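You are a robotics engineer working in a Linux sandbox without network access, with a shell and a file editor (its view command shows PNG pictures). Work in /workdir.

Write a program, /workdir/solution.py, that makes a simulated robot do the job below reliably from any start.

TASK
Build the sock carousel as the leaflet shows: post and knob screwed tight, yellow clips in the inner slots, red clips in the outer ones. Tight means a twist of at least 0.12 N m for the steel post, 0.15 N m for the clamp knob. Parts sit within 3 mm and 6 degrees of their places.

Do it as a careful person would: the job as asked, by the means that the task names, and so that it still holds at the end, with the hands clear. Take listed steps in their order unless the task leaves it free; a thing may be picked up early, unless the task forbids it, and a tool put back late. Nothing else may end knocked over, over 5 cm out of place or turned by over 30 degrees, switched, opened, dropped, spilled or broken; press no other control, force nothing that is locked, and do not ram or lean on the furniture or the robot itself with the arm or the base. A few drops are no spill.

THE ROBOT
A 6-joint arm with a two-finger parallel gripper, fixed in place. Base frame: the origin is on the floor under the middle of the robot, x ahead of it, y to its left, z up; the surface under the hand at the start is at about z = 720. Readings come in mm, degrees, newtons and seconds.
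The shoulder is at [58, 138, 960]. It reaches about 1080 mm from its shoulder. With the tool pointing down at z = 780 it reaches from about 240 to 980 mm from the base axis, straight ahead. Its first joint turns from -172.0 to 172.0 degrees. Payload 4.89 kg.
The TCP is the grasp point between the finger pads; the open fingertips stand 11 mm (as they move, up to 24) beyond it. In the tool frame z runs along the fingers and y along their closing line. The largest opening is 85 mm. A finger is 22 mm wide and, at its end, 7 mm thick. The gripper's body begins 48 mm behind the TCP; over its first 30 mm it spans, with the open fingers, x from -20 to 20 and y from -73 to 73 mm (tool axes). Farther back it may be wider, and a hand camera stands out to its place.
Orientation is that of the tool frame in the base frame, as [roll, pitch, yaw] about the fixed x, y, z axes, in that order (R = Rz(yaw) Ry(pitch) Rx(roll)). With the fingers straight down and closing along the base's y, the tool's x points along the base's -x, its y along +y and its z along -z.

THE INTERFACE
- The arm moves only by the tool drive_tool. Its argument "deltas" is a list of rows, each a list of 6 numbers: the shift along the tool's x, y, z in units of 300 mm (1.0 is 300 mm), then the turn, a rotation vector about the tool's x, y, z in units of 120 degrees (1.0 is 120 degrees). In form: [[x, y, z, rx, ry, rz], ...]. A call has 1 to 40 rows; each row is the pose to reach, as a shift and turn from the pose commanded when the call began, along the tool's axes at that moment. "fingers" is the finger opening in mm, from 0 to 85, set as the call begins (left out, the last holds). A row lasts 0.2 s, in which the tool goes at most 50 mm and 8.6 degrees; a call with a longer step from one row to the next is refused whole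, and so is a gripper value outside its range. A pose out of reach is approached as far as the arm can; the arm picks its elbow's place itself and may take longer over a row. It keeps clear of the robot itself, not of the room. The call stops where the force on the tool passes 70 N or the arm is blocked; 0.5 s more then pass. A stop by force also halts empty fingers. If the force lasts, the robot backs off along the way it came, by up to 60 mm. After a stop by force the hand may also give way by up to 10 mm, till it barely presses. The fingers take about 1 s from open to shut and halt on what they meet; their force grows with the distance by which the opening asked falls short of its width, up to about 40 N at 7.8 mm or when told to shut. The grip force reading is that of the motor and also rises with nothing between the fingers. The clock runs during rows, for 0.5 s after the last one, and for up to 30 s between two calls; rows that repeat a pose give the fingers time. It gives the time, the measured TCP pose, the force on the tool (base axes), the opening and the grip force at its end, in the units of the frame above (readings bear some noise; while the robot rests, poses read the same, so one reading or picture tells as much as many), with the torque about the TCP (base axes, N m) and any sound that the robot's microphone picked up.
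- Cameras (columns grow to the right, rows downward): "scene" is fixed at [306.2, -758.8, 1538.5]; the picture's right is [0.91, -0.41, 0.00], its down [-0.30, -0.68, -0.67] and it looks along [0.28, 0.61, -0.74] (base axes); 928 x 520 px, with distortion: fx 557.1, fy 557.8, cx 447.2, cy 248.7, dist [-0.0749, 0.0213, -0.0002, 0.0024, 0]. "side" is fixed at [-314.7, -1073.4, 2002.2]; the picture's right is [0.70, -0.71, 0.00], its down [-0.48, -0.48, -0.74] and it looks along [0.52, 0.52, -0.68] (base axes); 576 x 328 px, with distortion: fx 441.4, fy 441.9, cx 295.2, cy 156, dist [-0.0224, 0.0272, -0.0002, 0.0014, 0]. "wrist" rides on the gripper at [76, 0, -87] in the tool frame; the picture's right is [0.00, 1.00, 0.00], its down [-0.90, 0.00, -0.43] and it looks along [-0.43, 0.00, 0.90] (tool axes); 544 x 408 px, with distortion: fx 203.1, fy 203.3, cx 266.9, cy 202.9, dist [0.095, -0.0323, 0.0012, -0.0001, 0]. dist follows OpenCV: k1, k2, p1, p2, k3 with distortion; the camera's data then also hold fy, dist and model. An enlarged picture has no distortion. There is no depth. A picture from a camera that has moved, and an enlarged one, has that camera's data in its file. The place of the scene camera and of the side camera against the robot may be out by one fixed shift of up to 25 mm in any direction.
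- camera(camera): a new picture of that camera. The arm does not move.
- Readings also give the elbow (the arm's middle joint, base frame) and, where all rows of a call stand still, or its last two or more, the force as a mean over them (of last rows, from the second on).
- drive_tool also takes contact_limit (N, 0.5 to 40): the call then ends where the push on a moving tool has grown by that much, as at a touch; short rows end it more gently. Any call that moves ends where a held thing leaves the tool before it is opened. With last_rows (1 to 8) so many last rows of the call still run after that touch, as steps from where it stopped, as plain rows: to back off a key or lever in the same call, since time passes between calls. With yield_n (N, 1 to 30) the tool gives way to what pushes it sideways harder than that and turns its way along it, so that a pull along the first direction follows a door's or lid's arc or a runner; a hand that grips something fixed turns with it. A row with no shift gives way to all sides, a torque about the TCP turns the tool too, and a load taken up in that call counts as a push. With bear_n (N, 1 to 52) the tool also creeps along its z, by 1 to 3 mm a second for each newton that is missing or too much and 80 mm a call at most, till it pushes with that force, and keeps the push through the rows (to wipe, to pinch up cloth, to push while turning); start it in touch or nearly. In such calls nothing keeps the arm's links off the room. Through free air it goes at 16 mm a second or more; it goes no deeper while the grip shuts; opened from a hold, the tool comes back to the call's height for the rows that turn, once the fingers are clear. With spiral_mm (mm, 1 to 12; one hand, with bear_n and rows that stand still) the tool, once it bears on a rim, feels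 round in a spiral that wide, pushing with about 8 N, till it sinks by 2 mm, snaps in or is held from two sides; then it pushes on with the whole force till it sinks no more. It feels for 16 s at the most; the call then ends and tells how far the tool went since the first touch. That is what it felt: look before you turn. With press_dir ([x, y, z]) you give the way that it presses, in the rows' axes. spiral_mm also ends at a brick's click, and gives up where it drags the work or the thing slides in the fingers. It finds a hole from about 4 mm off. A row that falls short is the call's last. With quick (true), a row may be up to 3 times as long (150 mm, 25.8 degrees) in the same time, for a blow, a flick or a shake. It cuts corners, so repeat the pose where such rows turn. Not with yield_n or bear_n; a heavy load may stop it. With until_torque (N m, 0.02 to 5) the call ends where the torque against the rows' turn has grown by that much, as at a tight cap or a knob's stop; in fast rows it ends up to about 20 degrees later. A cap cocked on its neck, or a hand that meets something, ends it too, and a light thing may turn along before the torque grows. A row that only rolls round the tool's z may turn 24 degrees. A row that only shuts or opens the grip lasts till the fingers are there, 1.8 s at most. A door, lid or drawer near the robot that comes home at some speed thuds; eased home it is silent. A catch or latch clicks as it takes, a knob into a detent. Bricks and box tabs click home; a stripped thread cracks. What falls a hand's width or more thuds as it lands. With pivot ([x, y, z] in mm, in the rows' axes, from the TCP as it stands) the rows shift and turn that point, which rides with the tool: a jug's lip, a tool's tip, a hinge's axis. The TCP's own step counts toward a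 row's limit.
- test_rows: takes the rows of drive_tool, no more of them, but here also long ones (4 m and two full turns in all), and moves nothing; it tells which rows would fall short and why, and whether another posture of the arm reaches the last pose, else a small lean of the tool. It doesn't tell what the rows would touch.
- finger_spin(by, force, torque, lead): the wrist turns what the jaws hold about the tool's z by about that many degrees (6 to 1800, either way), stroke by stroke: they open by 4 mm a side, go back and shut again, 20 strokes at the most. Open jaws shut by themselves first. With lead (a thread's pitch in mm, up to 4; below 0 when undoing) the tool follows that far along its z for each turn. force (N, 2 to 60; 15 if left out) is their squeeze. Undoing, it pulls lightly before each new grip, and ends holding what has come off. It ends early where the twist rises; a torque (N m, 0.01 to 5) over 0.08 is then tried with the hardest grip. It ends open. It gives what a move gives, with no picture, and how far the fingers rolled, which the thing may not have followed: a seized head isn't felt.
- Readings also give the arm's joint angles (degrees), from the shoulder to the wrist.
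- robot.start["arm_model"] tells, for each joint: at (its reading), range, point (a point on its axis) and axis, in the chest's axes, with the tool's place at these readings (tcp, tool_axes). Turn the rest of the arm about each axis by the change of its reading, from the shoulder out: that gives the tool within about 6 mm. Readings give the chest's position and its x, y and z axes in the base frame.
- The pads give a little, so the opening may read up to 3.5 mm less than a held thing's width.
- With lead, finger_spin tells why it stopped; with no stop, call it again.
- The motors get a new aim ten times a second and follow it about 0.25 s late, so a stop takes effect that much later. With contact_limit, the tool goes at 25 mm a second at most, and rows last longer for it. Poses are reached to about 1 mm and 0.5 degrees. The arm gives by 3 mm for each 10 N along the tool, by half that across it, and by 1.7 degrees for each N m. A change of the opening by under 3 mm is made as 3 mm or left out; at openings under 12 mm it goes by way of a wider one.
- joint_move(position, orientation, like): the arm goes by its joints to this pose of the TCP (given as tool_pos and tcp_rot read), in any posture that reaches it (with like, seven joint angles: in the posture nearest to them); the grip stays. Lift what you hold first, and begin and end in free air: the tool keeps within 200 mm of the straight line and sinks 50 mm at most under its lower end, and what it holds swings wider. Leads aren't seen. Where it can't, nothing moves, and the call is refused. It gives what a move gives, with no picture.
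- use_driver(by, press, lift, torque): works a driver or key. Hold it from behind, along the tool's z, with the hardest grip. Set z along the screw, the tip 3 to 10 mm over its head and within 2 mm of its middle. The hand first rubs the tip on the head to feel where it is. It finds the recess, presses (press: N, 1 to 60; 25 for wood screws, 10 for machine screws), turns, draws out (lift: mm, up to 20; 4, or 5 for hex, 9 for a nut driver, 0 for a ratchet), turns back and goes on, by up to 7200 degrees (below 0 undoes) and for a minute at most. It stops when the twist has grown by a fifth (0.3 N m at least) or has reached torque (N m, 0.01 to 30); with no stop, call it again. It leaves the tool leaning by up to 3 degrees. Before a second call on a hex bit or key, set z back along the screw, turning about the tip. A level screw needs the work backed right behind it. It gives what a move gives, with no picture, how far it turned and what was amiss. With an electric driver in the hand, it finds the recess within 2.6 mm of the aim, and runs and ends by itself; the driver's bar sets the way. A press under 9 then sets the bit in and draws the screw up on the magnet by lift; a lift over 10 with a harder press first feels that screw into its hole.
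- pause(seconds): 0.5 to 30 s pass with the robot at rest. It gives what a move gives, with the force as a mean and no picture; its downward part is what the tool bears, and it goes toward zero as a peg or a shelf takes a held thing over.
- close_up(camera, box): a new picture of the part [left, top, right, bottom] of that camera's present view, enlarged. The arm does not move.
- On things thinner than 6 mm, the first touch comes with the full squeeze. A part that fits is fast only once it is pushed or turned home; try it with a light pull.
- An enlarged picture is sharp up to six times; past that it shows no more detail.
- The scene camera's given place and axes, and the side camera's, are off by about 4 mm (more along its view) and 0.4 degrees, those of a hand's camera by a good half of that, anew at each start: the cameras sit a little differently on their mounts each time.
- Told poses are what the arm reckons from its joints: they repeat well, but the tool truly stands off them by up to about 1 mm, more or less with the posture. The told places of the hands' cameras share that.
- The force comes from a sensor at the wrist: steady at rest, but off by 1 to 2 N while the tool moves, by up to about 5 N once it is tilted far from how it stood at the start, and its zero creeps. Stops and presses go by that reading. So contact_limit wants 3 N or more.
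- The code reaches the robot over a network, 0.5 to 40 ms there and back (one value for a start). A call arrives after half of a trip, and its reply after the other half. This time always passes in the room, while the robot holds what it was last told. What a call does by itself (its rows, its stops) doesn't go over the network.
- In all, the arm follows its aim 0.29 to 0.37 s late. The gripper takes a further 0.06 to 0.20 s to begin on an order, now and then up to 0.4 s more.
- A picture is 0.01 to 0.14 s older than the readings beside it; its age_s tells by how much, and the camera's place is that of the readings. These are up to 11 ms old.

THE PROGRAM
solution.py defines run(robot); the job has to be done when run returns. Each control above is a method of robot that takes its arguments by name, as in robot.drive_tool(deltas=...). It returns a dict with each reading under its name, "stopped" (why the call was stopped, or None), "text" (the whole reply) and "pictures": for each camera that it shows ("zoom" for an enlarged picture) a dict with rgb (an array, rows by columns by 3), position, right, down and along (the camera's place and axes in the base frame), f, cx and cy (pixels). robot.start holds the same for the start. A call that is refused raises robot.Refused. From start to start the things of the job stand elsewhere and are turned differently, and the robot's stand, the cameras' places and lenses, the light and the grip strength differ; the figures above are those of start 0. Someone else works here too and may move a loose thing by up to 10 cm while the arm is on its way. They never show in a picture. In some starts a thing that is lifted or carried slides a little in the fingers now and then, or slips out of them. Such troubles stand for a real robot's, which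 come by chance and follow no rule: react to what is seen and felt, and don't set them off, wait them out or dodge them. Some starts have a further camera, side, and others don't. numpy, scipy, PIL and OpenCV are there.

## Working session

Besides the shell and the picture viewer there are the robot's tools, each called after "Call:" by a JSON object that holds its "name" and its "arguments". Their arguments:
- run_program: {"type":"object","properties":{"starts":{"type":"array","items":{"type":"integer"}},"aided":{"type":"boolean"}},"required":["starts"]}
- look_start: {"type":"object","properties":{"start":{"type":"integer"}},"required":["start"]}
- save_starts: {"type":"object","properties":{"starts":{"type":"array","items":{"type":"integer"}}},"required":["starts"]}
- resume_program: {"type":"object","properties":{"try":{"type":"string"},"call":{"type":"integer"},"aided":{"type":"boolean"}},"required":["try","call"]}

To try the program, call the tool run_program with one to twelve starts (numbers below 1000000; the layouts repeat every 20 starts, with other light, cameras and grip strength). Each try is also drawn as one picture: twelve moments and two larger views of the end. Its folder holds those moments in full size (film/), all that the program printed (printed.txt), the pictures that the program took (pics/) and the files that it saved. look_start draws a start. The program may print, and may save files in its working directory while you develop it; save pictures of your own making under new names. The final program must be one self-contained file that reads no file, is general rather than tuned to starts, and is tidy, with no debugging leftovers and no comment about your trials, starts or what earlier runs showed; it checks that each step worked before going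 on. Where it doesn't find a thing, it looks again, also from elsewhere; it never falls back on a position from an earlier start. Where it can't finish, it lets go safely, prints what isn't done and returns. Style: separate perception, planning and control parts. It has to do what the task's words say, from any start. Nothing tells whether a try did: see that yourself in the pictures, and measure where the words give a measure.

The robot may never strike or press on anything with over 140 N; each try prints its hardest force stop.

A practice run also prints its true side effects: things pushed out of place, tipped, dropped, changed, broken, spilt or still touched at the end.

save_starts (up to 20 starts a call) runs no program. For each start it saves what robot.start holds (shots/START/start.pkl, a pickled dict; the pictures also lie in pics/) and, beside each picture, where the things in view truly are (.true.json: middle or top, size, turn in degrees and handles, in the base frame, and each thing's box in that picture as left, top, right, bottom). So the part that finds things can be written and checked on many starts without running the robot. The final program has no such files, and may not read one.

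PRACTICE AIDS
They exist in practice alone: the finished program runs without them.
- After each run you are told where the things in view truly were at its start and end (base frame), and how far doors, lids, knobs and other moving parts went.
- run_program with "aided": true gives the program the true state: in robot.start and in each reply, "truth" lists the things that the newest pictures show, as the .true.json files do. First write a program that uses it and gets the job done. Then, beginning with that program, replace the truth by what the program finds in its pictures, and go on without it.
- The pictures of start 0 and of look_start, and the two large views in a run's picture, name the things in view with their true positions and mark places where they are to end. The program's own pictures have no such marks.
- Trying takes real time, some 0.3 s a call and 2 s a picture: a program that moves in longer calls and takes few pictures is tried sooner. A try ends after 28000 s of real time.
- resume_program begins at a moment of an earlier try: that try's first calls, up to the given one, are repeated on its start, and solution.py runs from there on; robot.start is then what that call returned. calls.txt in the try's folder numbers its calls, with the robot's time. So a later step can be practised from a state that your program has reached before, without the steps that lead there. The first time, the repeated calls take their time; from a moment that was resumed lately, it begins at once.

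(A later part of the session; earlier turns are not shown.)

```bash
cd /workdir && cat src/c_perception.py
```

```text
# ======================================================================================
# Perception
# ======================================================================================
class Lens:
    """What is learnt about the hand camera: its colour cast and how it truly sits on its mount."""

    def __init__(self):
        self.correction, self.gain, self.table_tone = Pose(), np.ones(3, np.float32), 38.0

    def balance(self, views):
        pixels = np.vstack([view.smooth[::3, ::3].reshape(-1, 3) for view in views])
        pale = pixels[(pixels.min(1) > 0.72 * pixels.max(1)) & (abs(pixels.max(1) - 195) < 52)]
        if len(pale) > 200:
            self.gain = 1 / np.median(pale / pale.mean(1, keepdims=True), axis=0)
        hue, strength, value = cv2.cvtColor(pixels[None] * self.gain, cv2.COLOR_RGB2HSV)[0].T
        brown = (abs(hue - 30) < 15) & (strength > 0.35) & (value > 60)
        if brown.any():
            self.table_tone = float(np.median((hue + 20 * strength)[brown]))
        for view in views:
            view.shares.clear()

    def share(self, rgb, colour):
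        """How well each pixel goes with a colour, from 0 to 1."""
        hue, strength, value = cv2.split(cv2.cvtColor(rgb * self.gain, cv2.COLOR_RGB2HSV))
        hue, tone = np.where(hue > 300, hue - 360, hue), hue + 20 * strength - self.table_tone
        teal = ramp(abs(hue - 172), 55, 35) * ramp(strength, 0.15, 0.28) * ramp(value, 15, 30)
        brown = ramp(abs(hue - 32), 24, 18) * ramp(strength, 0.15, 0.25) * ramp(value, 20, 40)
        yellow = ramp(hue + 30 * strength, 62, 67) * ramp(hue, 36, 42) * ramp(hue, 85, 72) * ramp(value, 35, 55)
        return {"teal": lambda: teal,
                "white": lambda: ramp(strength, 0.36, 0.2) * ramp(value, 60, 100),
                "steel": lambda: (1 - teal) * ramp(value, 40, 60),
                "yellow": lambda: yellow * ramp(strength, 0.3, 0.4),
                "red": lambda: ramp(abs(hue - 1), 18, 12) * ramp(strength, 0.32, 0.45) * ramp(value, 35, 55),
                "wood": lambda: brown * ramp(tone, 3.5, 6.5) * ramp(strength, 0.28, 0.36) * (1 - yellow),
                "table": lambda: brown * ramp(strength, 0.26, 0.36) * (1 - yellow)}[colour]()


class View:
    """One enlarged picture of the hand camera, with the hand as it stood."""

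    def __init__(self, picture, lens, tool, gap):
        u, _, v = np.linalg.svd(np.column_stack([picture["right"], picture["down"], picture["along"]]))
        self.told, self.lens, self.tool, self.gap = Pose(picture["position"], u @ v), lens, tool, gap
        self.focus, self.centre = picture["f"], np.array([picture["cx"], picture["cy"]])
        self.smooth = cv2.GaussianBlur(np.asarray(picture["rgb"], np.float32), (0, 0), 0.8)
        self.size = np.array(self.smooth.shape[1::-1])
        self.shares, self.screen = {}, None

    @property
    def camera(self):
        return self.told @ self.lens.correction

    def share(self, colour):
        if colour not in self.shares:
            self.shares[colour] = self.lens.share(self.smooth, colour).astype(np.float32)
        return self.shares[colour]

    def project(self, points, camera=None):
        seen = (camera or self.camera).inv()(points)
        return seen[..., :2] / np.maximum(seen[..., 2:], 5.0) * self.focus + self.centre

    def shows(self, points, camera=None, border=4):
        """Which points lie in the picture and not behind the fingers or what they hold."""
        pixels = self.project(points, camera)
        shown = ((pixels > border) & (pixels < self.size - border - 1)).all(1)
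        if self.screen is not None:
            column, row = np.clip(np.round(pixels), 0, self.size - 1).astype(int).T
            shown &= self.screen[row, column] == 0
        eye = self.tool.inv()(self.camera.p)
        rays = self.tool.inv()(points) - eye + 1e-6
        boxes = np.vstack([finger_boxes(self.gap), BODY_BOXES[:1]]) + [[-1.0], [1.0]]
        crossings = (boxes[:, :, None] - eye) / rays
        enter, leave = crossings.min(1).max(2), crossings.max(1).min(2)
        return shown & ~((enter < leave) & (enter < 1) & (leave > 0)).any(0)

    def outlines(self, shape, pose, camera=None):
        """The mask of a thing in this picture, and the corners that bound each of its solids."""
        mask, loops = np.zeros(self.size[::-1], np.uint8), []
        for solid in shape.solids:
            points = pose(solid)
            pixels = np.clip(self.project(points, camera), -5000, 5000)
            order = cv2.convexHull(pixels.astype(np.float32), returnPoints=False)[:, 0]
            cv2.fillConvexPoly(mask, np.round(pixels[order] * 16).astype(np.int32), 1, shift=4)
            loops.append(points[order])
        return mask, loops

    def screen_off(self, shape, pose):
        """Leaves out the pixels that a nearer thing covers."""
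        mask = cv2.dilate(self.outlines(shape, pose)[0], np.ones((7, 7), np.uint8))
        self.screen = mask if self.screen is None else self.screen | mask

    def sample(self, image, pixels):
        pixels = pixels.astype(np.float32)
        return cv2.remap(image, pixels[..., 0], pixels[..., 1], cv2.INTER_LINEAR, borderMode=cv2.BORDER_REPLICATE)


class Edges:
    """Points on a thing's outline and rims in one view, and how far off the picture's edges lie from them."""

    def __init__(self, view, camera, shape, pose, reach, floor):
        self.camera = camera
        mask, loops = view.outlines(shape, pose, camera)
        facing = unit(camera.p - pose(shape.centre)) @ pose.R[:, 2] > 0.3
        rims = [pose(rim) for rim in shape.rims] if facing else []
        spots = [self.spread(view, loop, number >= len(loops)) for number, loop in enumerate(loops + rims)]
        points, normals, on_rim = (np.concatenate(column) for column in zip(*spots))
        pixels = view.project(points, camera)
        column, row = np.clip(np.round(pixels + 2.2 * normals), 0, view.size - 1).astype(int).T
        keep = (on_rim | (mask[row, column] == 0)) & view.shows(points, camera) & (points[:, 2] > floor)
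        self.points, self.pixels, self.normals, self.on_rim = points[keep], pixels[keep], normals[keep], on_rim[keep]
        self.offset = self.weight = self.inside = self.blended = np.zeros(0)
        if keep.any():
            self.search(view, shape.colour, reach)
        seen = camera.inv()(self.points)
        across = np.column_stack([self.normals, -(self.normals * seen[:, :2]).sum(1) / seen[:, 2]])
        self.pull = (across * view.focus / seen[:, 2:]) @ camera.R.T

    def spread(self, view, loop, is_rim):
        """Evenly spaced points round a loop, with normals that point away from the material."""
        pixels = np.clip(view.project(loop, self.camera), -5000, 5000)
        sides = np.roll(pixels, -1, 0) - pixels
        lengths = np.linalg.norm(sides, axis=1) + 1e-9
        marks = np.arange(1.0, lengths.sum(), max(4.0, lengths.sum() / 200))
        side = np.searchsorted(np.cumsum(lengths), marks)
        share = 1 - (np.cumsum(lengths)[side] - marks) / lengths[side]
        normals = (sides[:, ::-1] * (1, -1) / lengths[:, None])[side]
        normals *= np.sign((normals * (pixels[side] - pixels.mean(0))).sum(1, keepdims=True)) * (-1 if is_rim else 1)
        return loop[side] + share[:, None] * (np.roll(loop, -1, 0) - loop)[side], normals, np.full(len(side), is_rim)

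    def search(self, view, colour, reach):
        step = 0.5 if reach < 8 else 1.0
        one, count = int(1 / step), int((reach + 2.5) / step)
        along = np.arange(-count, count + 1) * step
        line = self.pixels[:, None] + along[:, None] * self.normals[:, None]
        rgb, share = view.sample(view.smooth, line), view.sample(view.share(colour), line)
        drop = np.roll(rgb, one, 1) - np.roll(rgb, -one, 1)
        slope = np.where(self.on_rim[:, None], np.maximum(drop.sum(2), 0) / 1.7, np.linalg.norm(drop, axis=2))
        inside, outside = np.roll(share, 2 * one, 1), np.roll(share, -2 * one, 1) * ~self.on_rim[:, None]
        before, after = np.roll(slope, 1, 1), np.roll(slope, -1, 1)
        score = ramp(slope, 3, 22) * inside * (1 - 0.75 * outside) * (slope >= before) * (slope >= after)
        best = np.argmax(score * np.exp(-0.5 * (along / reach) ** 2) * (abs(along) <= reach), axis=1)
        at = np.arange(len(best)), best
        bend = np.minimum(before[at] - 2 * slope[at] + after[at], -1e-6)
        self.offset = along[best] + step * np.clip(0.5 * (before[at] - after[at]) / bend, -1, 1)
        self.weight = score[at] * (abs(along[best]) <= reach)
        self.inside, self.blended = inside[:, count], (inside * outside)[:, count]

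    def motion(self, frame):
        """How the points move along their normals, per mm and degree of a shift and turn in a frame."""
        lever = np.radians(np.cross(self.points - frame.p, self.pull))
        return np.hstack([self.pull @ frame.R, lever @ frame.R])

    @property
    def matched(self):
        return (self.weight > 0.15) & (abs(self.offset) < 1.5)


class Fit(Thing):
    """The pose that best lays a shape's edges onto those of some views.

    slack says how far the guess may be off (three shifts, three turns) in the anchor's frame, reach how far
    edges are looked for; what lies below floor is hidden. support is the share of the outline that was found, seen the length of it in view.
    """
    MOUNT_SLACK = np.array([2.0, 2.0, 2.5, 0.25, 0.25, 0.25])
    ARM_SLACK = 0.3

    def __init__(self, shape, guess, views, slack, anchor=None, reach=6.0, floor=-np.inf, calibrate=False):
        super().__init__(shape, guess)
        self.views, self.floor, self.anchor = views, floor, anchor or level_frame(shape, guess)
        self.mount, self.cameras = Pose(), [view.camera for view in views]
        loose = np.repeat([self.ARM_SLACK] * (len(views) - 1) + [self.ARM_SLACK if calibrate else 0.0], 3)
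        self.slack = np.maximum(np.concatenate([slack, self.MOUNT_SLACK * calibrate, loose]), 1e-3)
        self.moved = np.zeros(len(self.slack))
        for span in np.geomspace(max(reach, 1.0), 0.5, 5 + int(reach > 4) + int(reach > 10)):
            self.improve(self.edges(span))
        self.found = self.edges(0.5)
        self.seen = sum(len(edges.offset) for edges in self.found)
        matched = sum(edges.matched.sum() for edges in self.found)
        unclear = sum((edges.blended * ~edges.matched).sum() for edges in self.found)
        self.support = matched / (self.seen - 0.6 * unclear + 3)

    def edges(self, span):
        return [Edges(view, camera, self.shape, self.pose,
                      np.clip(span * view.focus / np.linalg.norm(self.middle - camera.p), 2.5, 50), self.floor)
                for view, camera in zip(self.views, self.cameras)]

    def improve(self, found):
        rows = []
        for number, edges in enumerate(found):
            block = np.zeros((len(edges.offset), len(self.slack)))
            block[:, :6], block[:, 6:12] = edges.motion(self.anchor), -edges.motion(edges.camera)
            block[:, 12 + 3 * number:15 + 3 * number] = block[:, 6:9]
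            rows.append(block)
        rows = np.vstack(rows)
        offset, trust = (np.concatenate([getattr(edges, key) for edges in found]) for key in ("offset", "weight"))
        if trust.sum() < 2:
            return
        step, widest = np.zeros(len(self.slack)), max(np.percentile(abs(offset[trust > 0]), 80), 1.0)
        for scale in np.geomspace(1.5 * widest, max(widest / 3, 0.9), 4):
            weight = trust / (1 + ((offset - rows @ step) / scale) ** 2) ** 2 / (1 + 0.5 * scale) ** 2
            step = np.linalg.solve(rows.T @ (rows * weight[:, None]) + np.diag(self.slack ** -2),
                                   rows.T @ (weight * offset) - self.moved / self.slack ** 2)
        self.moved += step
        self.pose = self.anchor @ twist(step) @ self.anchor.inv() @ self.pose
        self.anchor = self.anchor.shifted(self.anchor.R @ step[:3])
        self.mount = self.mount @ twist(step[6:12])
        self.cameras = [camera @ twist(step[6:12]) @ Pose(shift)
                        for camera, shift in zip(self.cameras, step[12:].reshape(-1, 3))]


def best_fit(fits):
    return max(fits, key=lambda fit: fit.support, default=None)


def level_frame(shape, pose):
    """A level frame in the middle of a thing, with x under the thing's own x."""
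    return upright(pose(shape.centre), pose.yaw)


class Plan:
    """The views of a survey, laid onto level planes and seen from straight above."""
    CELL = 2.5

    def __init__(self, views, level, middle, radius):
        self.views, self.level, self.maps = views, level, {}
        steps = np.arange(-radius, radius, self.CELL)
        self.grid = np.stack(np.meshgrid(middle[0] + steps, middle[1] + steps), -1)

    def map(self, colour, height):
        """The colour's share on a plane, from the view that looks most steeply; NaN where none shows it."""
        height = 10 * round(height / 10)
        if (colour, height) not in self.maps:
            points = np.dstack([self.grid, np.full(self.grid.shape[:2], self.level + height)])
            result, steepest = np.full(points.shape[:2], np.nan, np.float32), np.zeros(points.shape[:2])
            for view in self.views:
                pixels, rays = view.project(points), view.camera.p - points
                steep = rays[..., 2] / np.linalg.norm(rays, axis=2)
                better = ((pixels > 1) & (pixels < view.size - 2)).all(2) & (steep > steepest)
                better[better] = view.shows(points[better], border=1)
                result[better], steepest[better] = view.sample(view.share(colour), pixels)[better], steep[better]
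            self.maps[colour, height] = result
        return self.maps[colour, height]

    def stencil(self, shape, pose):
        """A filter that answers 1 to the shape's plan on an empty ground."""
        half = int(shape.radius / self.CELL) + 7
        inner = np.zeros((2 * half + 1, 2 * half + 1), np.uint8)
        for solid in shape.solids:
            hull = cv2.convexHull((pose(solid)[:, :2] / self.CELL + half).astype(np.float32))
            cv2.fillConvexPoly(inner, np.round(hull * 16).astype(np.int32), 1, shift=4)
        away = ndimage.distance_transform_edt(~ndimage.binary_fill_holes(inner)) * self.CELL
        ring = (away > 5) & (away < 15)
        return (inner / inner.sum() - ring / ring.sum()).astype(np.float32)

    def spots(self, shape, rest, allowed, count, least=0.25):
        """The likeliest poses of a shape that rests in a given way."""
        heights = rest(shape.corners)[:, 2]
        shares = np.nan_to_num(self.map(shape.colour, 0.85 * heights.max()))
        is_round = shape.period in (0, 72) and abs(rest.R[2, 2]) > 0.99
        yaws = [0] if is_round else np.arange(0, 180, np.clip(700 / shape.radius, 5, 20))
        scores = np.stack([cv2.filter2D(shares, -1, self.stencil(shape, upright((0, 0, 0), yaw) @ rest),
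                                        borderType=cv2.BORDER_CONSTANT) for yaw in yaws])
        score = scores.max(0) * allowed
        apart = int(max(11, 0.5 * shape.radius / self.CELL))
        peaks = np.argwhere((score == ndimage.maximum_filter(score, apart)) & (score > least))
        peaks = sorted(map(tuple, peaks), key=lambda peak: -score[peak])[:count]
        return [upright((*self.grid[peak], self.level), yaws[scores[(slice(None), *peak)].argmax()]) for peak in peaks]

    def table(self):
        """The outline of the table top, as far as it is seen."""
        brown = ndimage.binary_opening(self.map("table", 0) > 0.5, iterations=6)
        labels, count = ndimage.label(brown)
        if not count:
            return None
        points = self.grid[labels == np.bincount(labels[brown]).argmax()]
        return cv2.convexHull(points.astype(np.float32))[:, 0]

    def within(self, outline, margin):
        mask = np.zeros(self.grid.shape[:2], np.uint8)
        cv2.fillConvexPoly(mask, np.round((outline - self.grid[0, 0]) / self.CELL).astype(np.int32), 1)
        return (ndimage.distance_transform_edt(mask) - ndimage.distance_transform_edt(1 - mask)) * self.CELL > -margin

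    def covered(self, things):
        mask = np.zeros(self.grid.shape[:2], np.uint8)
        for thing in things:
            if thing.middle[2] < self.level + 100:
                corners = (thing.pose(thing.shape.corners)[:, :2] - self.grid[0, 0]) / self.CELL
                cv2.fillConvexPoly(mask, cv2.convexHull(np.round(corners).astype(np.int32)), 1)
        return mask > 0

    def leaflet(self, table):
        """The leaflet's pose, from the long straight edge on which it stands."""
        brown = self.map("table", 0) > 0.5
        sheet = ndimage.binary_opening(ndimage.binary_closing(self.map("white", 0) > 0.5, iterations=2), iterations=8)
        edge = self.grid[sheet & ndimage.binary_dilation(brown, iterations=2) & self.within(table, -25)]
        best = 80, None
        for yaw in np.arange(-50, 50, 0.5):
            local = edge @ rotation(yaw * Z)[:2, :2]
            depth = densest(local[:, 0], 7)
            row = local[abs(local[:, 0] - depth) < 3.6, 1]
            row = row[abs(row - densest(row, 440)) < 221]
            if len(row) > best[0]:
                middle = depth * heading(yaw) + np.percentile(row, [1, 99]).mean() * heading(yaw + 90)
                best = len(row), upright(middle + self.level * Z, yaw)
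        return best[1]


def densest(values, width):
    """The middle of the window that holds the most values."""
    values = np.sort(values)
    if not len(values):
        return 0.0
    return values[np.argmax(np.searchsorted(values, values + width) - np.arange(len(values)))] + width / 2


def views_of(views, shape, pose, count=2):
    """The views that show the most of a thing, the best one last."""
    def worth(view):
        ray = view.camera.p - pose(shape.centre)
        return view.shows(pose(shape.corners)).mean() ** 2 * unit(ray)[2] * view.focus / np.linalg.norm(ray)

    ranked = sorted(views, key=worth)[-count:]
    return [view for view in ranked if worth(view) >= 0.25 * worth(ranked[-1])]


def fit_resting(shape, spot, rests, views, reach=10.0):
    """The best fit of a thing near a spot on the table, over the ways it may rest and be turned."""
    slack = (15, 15, 15, 2, 12, 15) if shape is ARM else (15, 15, 1, 0.5, 0.5, 15)
    lifts = (0, 18) if shape is ARM else (0,)
    fits = []
    for rest, lift in itertools.product(rests, lifts):
        for turn in shape.trials if rest.tilt < 15 else (0, 90, 180, 270) if shape.radius < 45 else (0, 180):
            guess = spot @ upright(lift * Z, turn) @ rest
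            floor = spot.p[2] + 34 if rest is IN_RACK else -np.inf
            fits.append(Fit(shape, guess, views_of(views, shape, guess), slack, reach=reach, floor=floor))
    return best_fit(fits)


def detect(plan, shape, rests, allowed, count, known=(), least=0.45):
    """Up to count fits of different things of one shape, none of them where a known thing of that colour is."""
    taken = [thing for thing in known if thing.shape.colour == shape.colour]
    spots = [(spot, rests if shape is ARM else [rest]) for rest in (rests[:1] if shape is ARM else rests)
             for spot in plan.spots(shape, rest, allowed & ~plan.covered(taken), count + 3)]
    chosen = []
    for fit in sorted((fit_resting(shape, *spot, plan.views) for spot in spots), key=lambda fit: -fit.support):
        if fit.support > least and not any(overlap(fit, other) for other in chosen + taken):
            chosen.append(fit)
    return chosen[:count]


def overlap(one, other):
    """Whether two sightings claim the same room."""
    apart = cKDTree(other.pose(other.shape.cloud)).query(one.pose(one.shape.cloud)[::3])[0]
    return (apart < 7).mean() > 0.35
```

```bash
cd /workdir && cat src/e_control.py src/f_scout.py
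```

```text
# ======================================================================================
# Control
# ======================================================================================
class Trouble(Exception):
    """Something did not go as planned, and the table has to be looked over again."""


class Hand:
    """Moves the tool, works the fingers and takes pictures."""
    ROW_SHIFT, ROW_TURN, ROW_ROLL, MOST_ROWS = 46.0, 8.2, 23.0, 40

    def __init__(self, robot, lens):
        self.robot, self.lens = robot, lens
        self.read(robot.start)
        self.camera = robot.start["pictures"]["wrist"]

    def read(self, reply):
        self.tool = Pose(reply["tool_pos"], Rotation.from_euler("xyz", reply["tcp_rot"], degrees=True).as_matrix())
        self.gap, self.force, self.torque = reply["finger_gap"], np.array(reply["ft_force"]), np.array(reply["torque"])
        self.stopped = reply["stopped"]

    def send(self, rows, **options):
        """Rows of shifts in mm and turns in degrees; tells whether they all ran."""
        deltas = (np.array(rows, float) / (300, 300, 300, 120, 120, 120)).tolist()
        try:
            self.read(self.robot.drive_tool(deltas=deltas, **options))
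        except self.robot.Refused as refusal:
            raise Trouble(f"a move was refused ({refusal})") from None
        return not self.stopped

    def follow(self, poses, **options):
        """One row for each pose, in as many calls as it takes."""
        while poses:
            steps, poses = [self.tool.inv() @ pose for pose in poses[:self.MOST_ROWS]], poses[self.MOST_ROWS:]
            if not self.send([np.concatenate([step.p, rotation_vector(step.R)]) for step in steps], **options):
                return False
        return True

    def along(self, legs, pace=1.0, **options):
        """Follows closely spaced poses in rows as long as is allowed, and eases into the last."""
        poses, last = [], self.tool
        for leg in legs:
            for pose, following in zip(leg, leg[1:] + [None]):
                if following is None or max(np.divide(last.apart(following), (self.ROW_SHIFT, self.ROW_TURN))) > pace:
                    poses.append(pose)
                    last = pose
        if not poses:
            return True
        return self.follow(poses[:-1] + [([self.tool] + poses)[-2].towards(last, 0.75), last, last], **options)

    def line(self, goal, step, start=None):
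        start = start or self.tool
        count = int(max(np.divide(start.apart(goal), (step, 6.0)))) + 1
        return [start.towards(goal, share) for share in np.linspace(0, 1, count + 1)[1:]]

    def move(self, *goals, step=30.0, **options):
        """Straight to each goal in turn; tells whether nothing stopped it."""
        poses = []
        for goal in goals:
            poses += self.line(goal, step, poses[-1] if poses else None)
        return self.follow(poses + poses[-1:], **options)

    def set_fingers(self, opening):
        self.send([np.zeros(6)], fingers=float(np.clip(opening, 0, 85)))
        return self.gap

    def roll(self, angle, advance=0.0, step=ROW_ROLL, **options):
        """Turns about the tool's z while going along it; tells whether nothing stopped it."""
        count = int(np.ceil(abs(angle) / step))
        return self.send(np.outer(np.arange(1, count + 1) / count, (0, 0, advance, 0, 0, angle)), **options)

    def feel_in(self, direction, width, force):
        """Presses along a direction and feels round for a hole."""
        self.send(np.zeros((2, 6)), bear_n=force, spiral_mm=width, press_dir=(self.tool.R.T @ direction).tolist())

    def wide_view(self):
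        height, width = self.camera["rgb"].shape[:2]
        return self.view_box(self.camera["cx"], 0.285 * height, 0.285 * width)

    def view(self, points, margin=12.0):
        """An enlarged picture that takes in the points and a margin round them."""
        height, width = self.camera["rgb"].shape[:2]
        seen = (self.tool @ HAND_CAMERA).inv()(points)
        depth = np.maximum(seen[:, 2:], 30)
        rays = np.clip(seen[:, :2] / depth, -1.5, 1.5)
        square = np.minimum((rays ** 2).sum(1, keepdims=True), 2)
        bulge = 1 + self.camera["dist"][0] * square + self.camera["dist"][1] * square ** 2
        pixels = rays * bulge * self.camera["f"] + (self.camera["cx"], self.camera["cy"])
        spare = margin * self.camera["f"] / depth
        low = np.clip((pixels - spare).min(0), 0, (width, height))
        high = np.clip((pixels + spare).max(0), 0, (width, height))
        return self.view_box(*(low + high) / 2, max((high - low) * (1, width / height)) / 2)

    def view_box(self, column, row, half_width):
        size = np.array(self.camera["rgb"].shape[1::-1])
        half = np.clip(half_width / size[0], 1 / 10, 1 / 2.2) * size
        middle = np.clip((column, row), half, size - half)
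        corners = np.concatenate([middle - half, middle + half]).astype(int).tolist()
        return View(self.robot.close_up(camera="wrist", box=corners)["pictures"]["zoom"], self.lens, self.tool, self.gap)


class Mover:
    """Takes the hand, and what it holds, round the things on the table."""

    def __init__(self, hand, world):
        self.hand, self.world = hand, world
        self.held = self.grip = self.in_hand = None

    @property
    def load(self):
        return self.in_hand(self.held.shape.cloud[::3]) if self.held else None

    def travel(self, goal, opening=None):
        options = {} if opening is None or self.held else {"fingers": float(opening)}
        legs = self.world.obstacles().way(self.hand.tool, goal, max([self.hand.gap, *options.values()]), self.load)
        if legs is None:
            raise Trouble("there is no clear way")
        self.hand.along(legs, **options)
        self.check_hold()
        if max(self.hand.tool.apart(goal)) > 6:
            raise Trouble(f"the hand did not get there ({self.hand.stopped})")

    def check_hold(self):
        if self.held and self.hand.gap < max(self.grip.width - 5, 0.55 * self.grip.width):
            name, self.held = self.held.shape.name, None
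            raise Trouble(f"the {name} has left the fingers")

    def take(self, thing, grip, tool):
        """Goes in from the hovering pose and shuts the fingers on a thing."""
        self.hand.move(tool, step=10, contact_limit=6)
        if self.hand.tool.apart(tool)[0] > 3 or abs(self.hand.set_fingers(0) - grip.width) > 3:
            self.hand.set_fingers(grip.width + 12)
            self.back_off()
            self.world.shunned.append((thing.shape, grip))
            raise Trouble(f"the fingers did not get hold of the {thing.shape.name}")
        self.held, self.grip, self.in_hand = thing, grip, grip.held.inv()

    def release(self):
        """Lets go of the thing in hand and draws back."""
        thing, self.held = self.held, None
        thing.pose = self.hand.tool @ self.in_hand
        self.hand.set_fingers(self.grip.width + 12)
        self.back_off()
        return thing

    def back_off(self, distance=HOVER):
        self.hand.move(self.hand.tool @ Pose(-distance * Z))

    def view(self, points=None, margin=12.0):
        """A picture of the points, or a wide one, with the thing in hand left out."""
        view = self.hand.wide_view() if points is None else self.hand.view(points, margin)
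        if self.held:
            view.screen_off(self.held.shape, self.hand.tool @ self.in_hand)
        return view


# ======================================================================================
# Looking: where the hand camera goes, and what is made of its pictures
# ======================================================================================
class Scout:
    """Keeps the world's picture of the table up to date."""
    ROUND = [(28, 570, 0), (-8, 570, 0), (-44, 570, 0), (-42, 830, -20), (-10, 830, -20), (22, 830, -20)]
    OTHER_ROUND = [(42, 700, -8), (10, 690, -8), (-26, 690, -8), (-58, 700, -8), (-26, 480, 0), (10, 480, 0)]

    def __init__(self, mover):
        self.mover, self.hand, self.world = mover, mover.hand, mover.world
        self.lens = self.hand.lens

    def tour(self, stops):
        """Wide pictures from above: each stop is a bearing, a radius and a lean."""
        views = []
        for turn, radius, lean in stops:
            tool = Pose(radius * heading(turn) + (self.world.level + 370) * Z, pointing_down(turn) @ rotation(lean * Y))
            if self.world.obstacles().clearance(tool, 85, self.mover.load) > ROOM:
                self.mover.travel(tool, 85)
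                views.append(self.mover.view())
        return views

    def survey(self, first=False):
        """Looks the whole table over, and once more from elsewhere if something is missing."""
        views = self.tour(self.ROUND)
        if first:
            self.lens.balance(views)
            self.take_stock(views, usual=True)
            self.calibrate()
        if not self.take_stock(views, usual=True) and not self.take_stock(views):
            self.take_stock(views + self.tour(self.OTHER_ROUND))

    def take_stock(self, views, usual=False):
        """Finds everything anew, in its usual attitude or in any; tells whether nothing is missing."""
        world, plan = self.world, Plan(views, self.world.level, (760, -100), 760)
        world.table = plan.table() if world.table is None else world.table
        if world.table is None:
            raise Trouble("the table is not in view")
        allowed = plan.within(world.table, 30)
        leaflet = plan.leaflet(world.table)
        leaflets = world.all(LEAFLET) if leaflet is None else [Thing(LEAFLET, leaflet)]
        for thing in leaflets:
            allowed &= ~plan.covered([Thing(LEAFLET_SHADE, thing.pose)])
        complete = self.find_carousel(plan, allowed)
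        found = world.carousel() + leaflets
        for shape, count in FIXTURES.items():
            seen = detect(plan, shape, shape.rests, allowed, count, found, least=0.15)
            found += [Thing(shape, thing.pose) for thing in (seen if len(seen) == count else world.all(shape) or seen)]
        for shape, count in PARTS.items():
            count -= len(world.all(shape, fitted=True)) + bool(self.mover.held and self.mover.held.shape is shape)
            if count and shape is POST:
                seen = find_post(plan, allowed, found, usual)
            else:
                rests = shape.rests[:1 + (shape is ARM)] if usual else shape.rests
                seen = detect(plan, shape, rests, allowed, count, found, least=0.55) if count else []
            found += [Thing(shape, thing.pose) for thing in seen]
            complete &= len(seen) == count
        world.things = found
        return complete

    def find_carousel(self, plan, allowed):
        """Finds the foot, moves what is built on it along, and leaves that out of the plan."""
        world = self.world
        seen = detect(plan, FOOT, FOOT.rests, allowed, 1, least=0.3)
        if seen and not world.all(FOOT):
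            world.things.append(Thing(FOOT, upright(seen[0].pose.p)))
            world.things[-1].fitted = True
        elif seen and self.follow_foot(seen[0], 3.0):
            self.find_turn(plan.views)
        for view, thing in itertools.product(plan.views, world.carousel()[1:]):
            view.screen_off(thing.shape, thing.pose)
        plan.maps.clear()
        return bool(seen)

    def follow_foot(self, fit, tolerance):
        """Shifts the carousel to where the foot is seen, if that is farther off than the tolerance."""
        shift = (fit.pose.p - self.world.all(FOOT)[0].pose.p) * (1, 1, 0)
        if np.linalg.norm(shift) > tolerance:
            self.world.move_carousel(Pose(shift))
        return np.linalg.norm(shift) > tolerance

    def find_turn(self, views):
        """Finds how the hub and what it carries are turned on the post; tells whether that went well."""
        hubs, arms = self.world.all(HUB, fitted=True), self.world.all(ARM, fitted=True)
        if not hubs:
            return True
        hub = hubs[0].pose
        shape = Shape("arms", "white", [(hub.inv() @ arm.pose)(solid) for arm in arms for solid in ARM.solids[:6]]
                      ) if arms else HUB
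        best = None
        for turn in sorted(np.arange(-180, 180, 9) if 0 < len(arms) < 5 else np.arange(-36, 36, 9), key=abs):
            guess = hub.turned(turn * Z)
            fit = Fit(shape, guess, views_of(views, shape, guess), (2, 2, 1, 0.5, 0.5, 8), upright(hub.p), reach=12)
            best = fit if best is None or fit.support > best.support else best
            if best.support > 0.75:
                break
        if best.support > 0.4:
            turn = Pose().turned(wrap(best.pose.yaw - hub.yaw) * Z, about=hub.p)
            self.world.move_carousel(turn)
        return best.support > 0.4

    def calibrate(self):
        """Learns how the camera sits on the hand, from views of the hub from several sides."""
        for hub in self.world.all(HUB):
            outward, views = bearing(hub.middle), []
            for yaw, lean in ((0, -22), (0, 20), (85, 0), (-95, 0)):
                tool = self.world.viewpoint(hub.middle, 175, self.hand.tool, 85, [outward + yaw], (lean, lean - 15))
                if tool is not None:
                    self.mover.travel(tool)
                    views.append(self.hand.view(hub.pose(HUB.corners), 20))
            if len(views) > 2:
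                fit = Fit(HUB, hub.pose, views, (8, 8, 0.7, 0.2, 0.2, 8), reach=6, calibrate=True)
                if min(edges.matched.mean() if len(edges.offset) else 0 for edges in fit.found) > 0.6:
                    self.lens.correction = self.lens.correction @ fit.mount
                    return

    def sight(self, thing):
        """Measures a loose thing from where the hand is."""
        shape, pose, level = thing.shape, thing.pose, self.world.level
        floor = level + 34 if shape in CLIP_SLOTS and pose.tilt < 30 else -np.inf
        if shape is POST and pose.tilt < 30:
            shape = POST_TOP
        views = [self.mover.view(pose(shape.corners), 16)]
        slack = (8, 8, 4, 2, 4, 8) if shape is ARM else (8, 8, 1.5, 1, 1, 8 * bool(shape.period or pose.tilt > 30))
        fit = Fit(shape, pose, views, slack, reach=7, floor=floor)
        if fit.support < 0.75:
            wider = Fit(shape, pose, views, np.maximum(slack, (12, 12, 5, 10, 10, 0)), reach=14, floor=floor)
            fit = wider if wider.support > fit.support + 0.1 else fit
        if fit.support < 0.55 or fit.seen < 40:
            raise Trouble(f"the {thing.shape.name} is not where it was")
        thing.pose = fit.pose
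        return fit

    def sight_in_hand(self, view):
        """Measures how the thing in hand lies between the fingers."""
        mover, shape = self.mover, self.mover.held.shape
        pads = view.tool @ Pose((finger_tip(view.gap) - 8) * Z)
        slack = (3, 0.7, 3, 0.7, 3, {0: 0, 72: 3}.get(shape.period, 0.7))
        view.screen, best = None, None
        for turn, reach in ((0, 4), (0, 12), (10, 10), (-10, 10), (22, 10), (-22, 10), (36, 10), (-36, 10)):
            guess = (view.tool @ mover.in_hand).turned(turn * pads.R[:, 1], about=pads.p)
            fit = Fit(shape, guess, [view], np.multiply(slack, 1 + (reach > 4)), pads, reach)
            best = fit if best is None or fit.support > best.support + 0.08 else best
            if best.support > 0.75 or shape is POST:
                break
        if best.support > 0.45:
            mover.in_hand = view.tool.inv() @ best.pose
        elif shape is not POST:
            raise Trouble(f"the {shape.name} is not seen in the fingers")
        view.screen_off(shape, view.tool @ mover.in_hand)

    def sight_foot(self, view, tolerance=1.5):
        foot = self.world.all(FOOT)[0]
        fit = Fit(FOOT, foot.pose, [view], (6, 6, 0.7, 0.2, 0.2, 0), reach=8)
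        if fit.support < 0.35 or fit.seen < 40:
            raise Trouble("the foot is not where it was")
        self.follow_foot(fit, tolerance)

    def sight_fitted(self, view, thing, slack, least=0.4):
        """Measures a part of the carousel."""
        shape, floor = thing.shape, -np.inf
        if shape is POST:
            covered = self.world.all(HUB, fitted=True)
            shape, floor = POST_TOP, covered[0].pose.p[2] + 34 if covered else floor
        elif shape is ARM or shape in CLIP_SLOTS:
            floor = thing.pose.p[2] - (11 if shape is ARM else 0.5)
        fit = Fit(shape, thing.pose, [view], slack, upright(thing.pose.p, thing.pose.yaw), 4, floor)
        if fit.support < least + 0.25:
            fit = best_fit([fit, Fit(shape, thing.pose, [view], np.multiply(slack, 2), fit.anchor, 10, floor)])
        return fit if fit.support > least and fit.seen > 25 else None


def find_post(plan, allowed, known, usual):
    """The post, in its stand or lying on the table."""
    for stand in (thing for thing in known if thing.shape is STAND):
        guess = upright(stand.pose.p) @ IN_STAND
        fit = Fit(POST_TOP, guess, views_of(plan.views, POST_TOP, guess), (5, 5, 1, 0.5, 0.5, 0), reach=8)
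        if fit.support > 0.35:
            return [fit]
    return [] if usual else detect(plan, POST_LYING, POST.rests[1:], allowed, 1, known, least=0.4)
```

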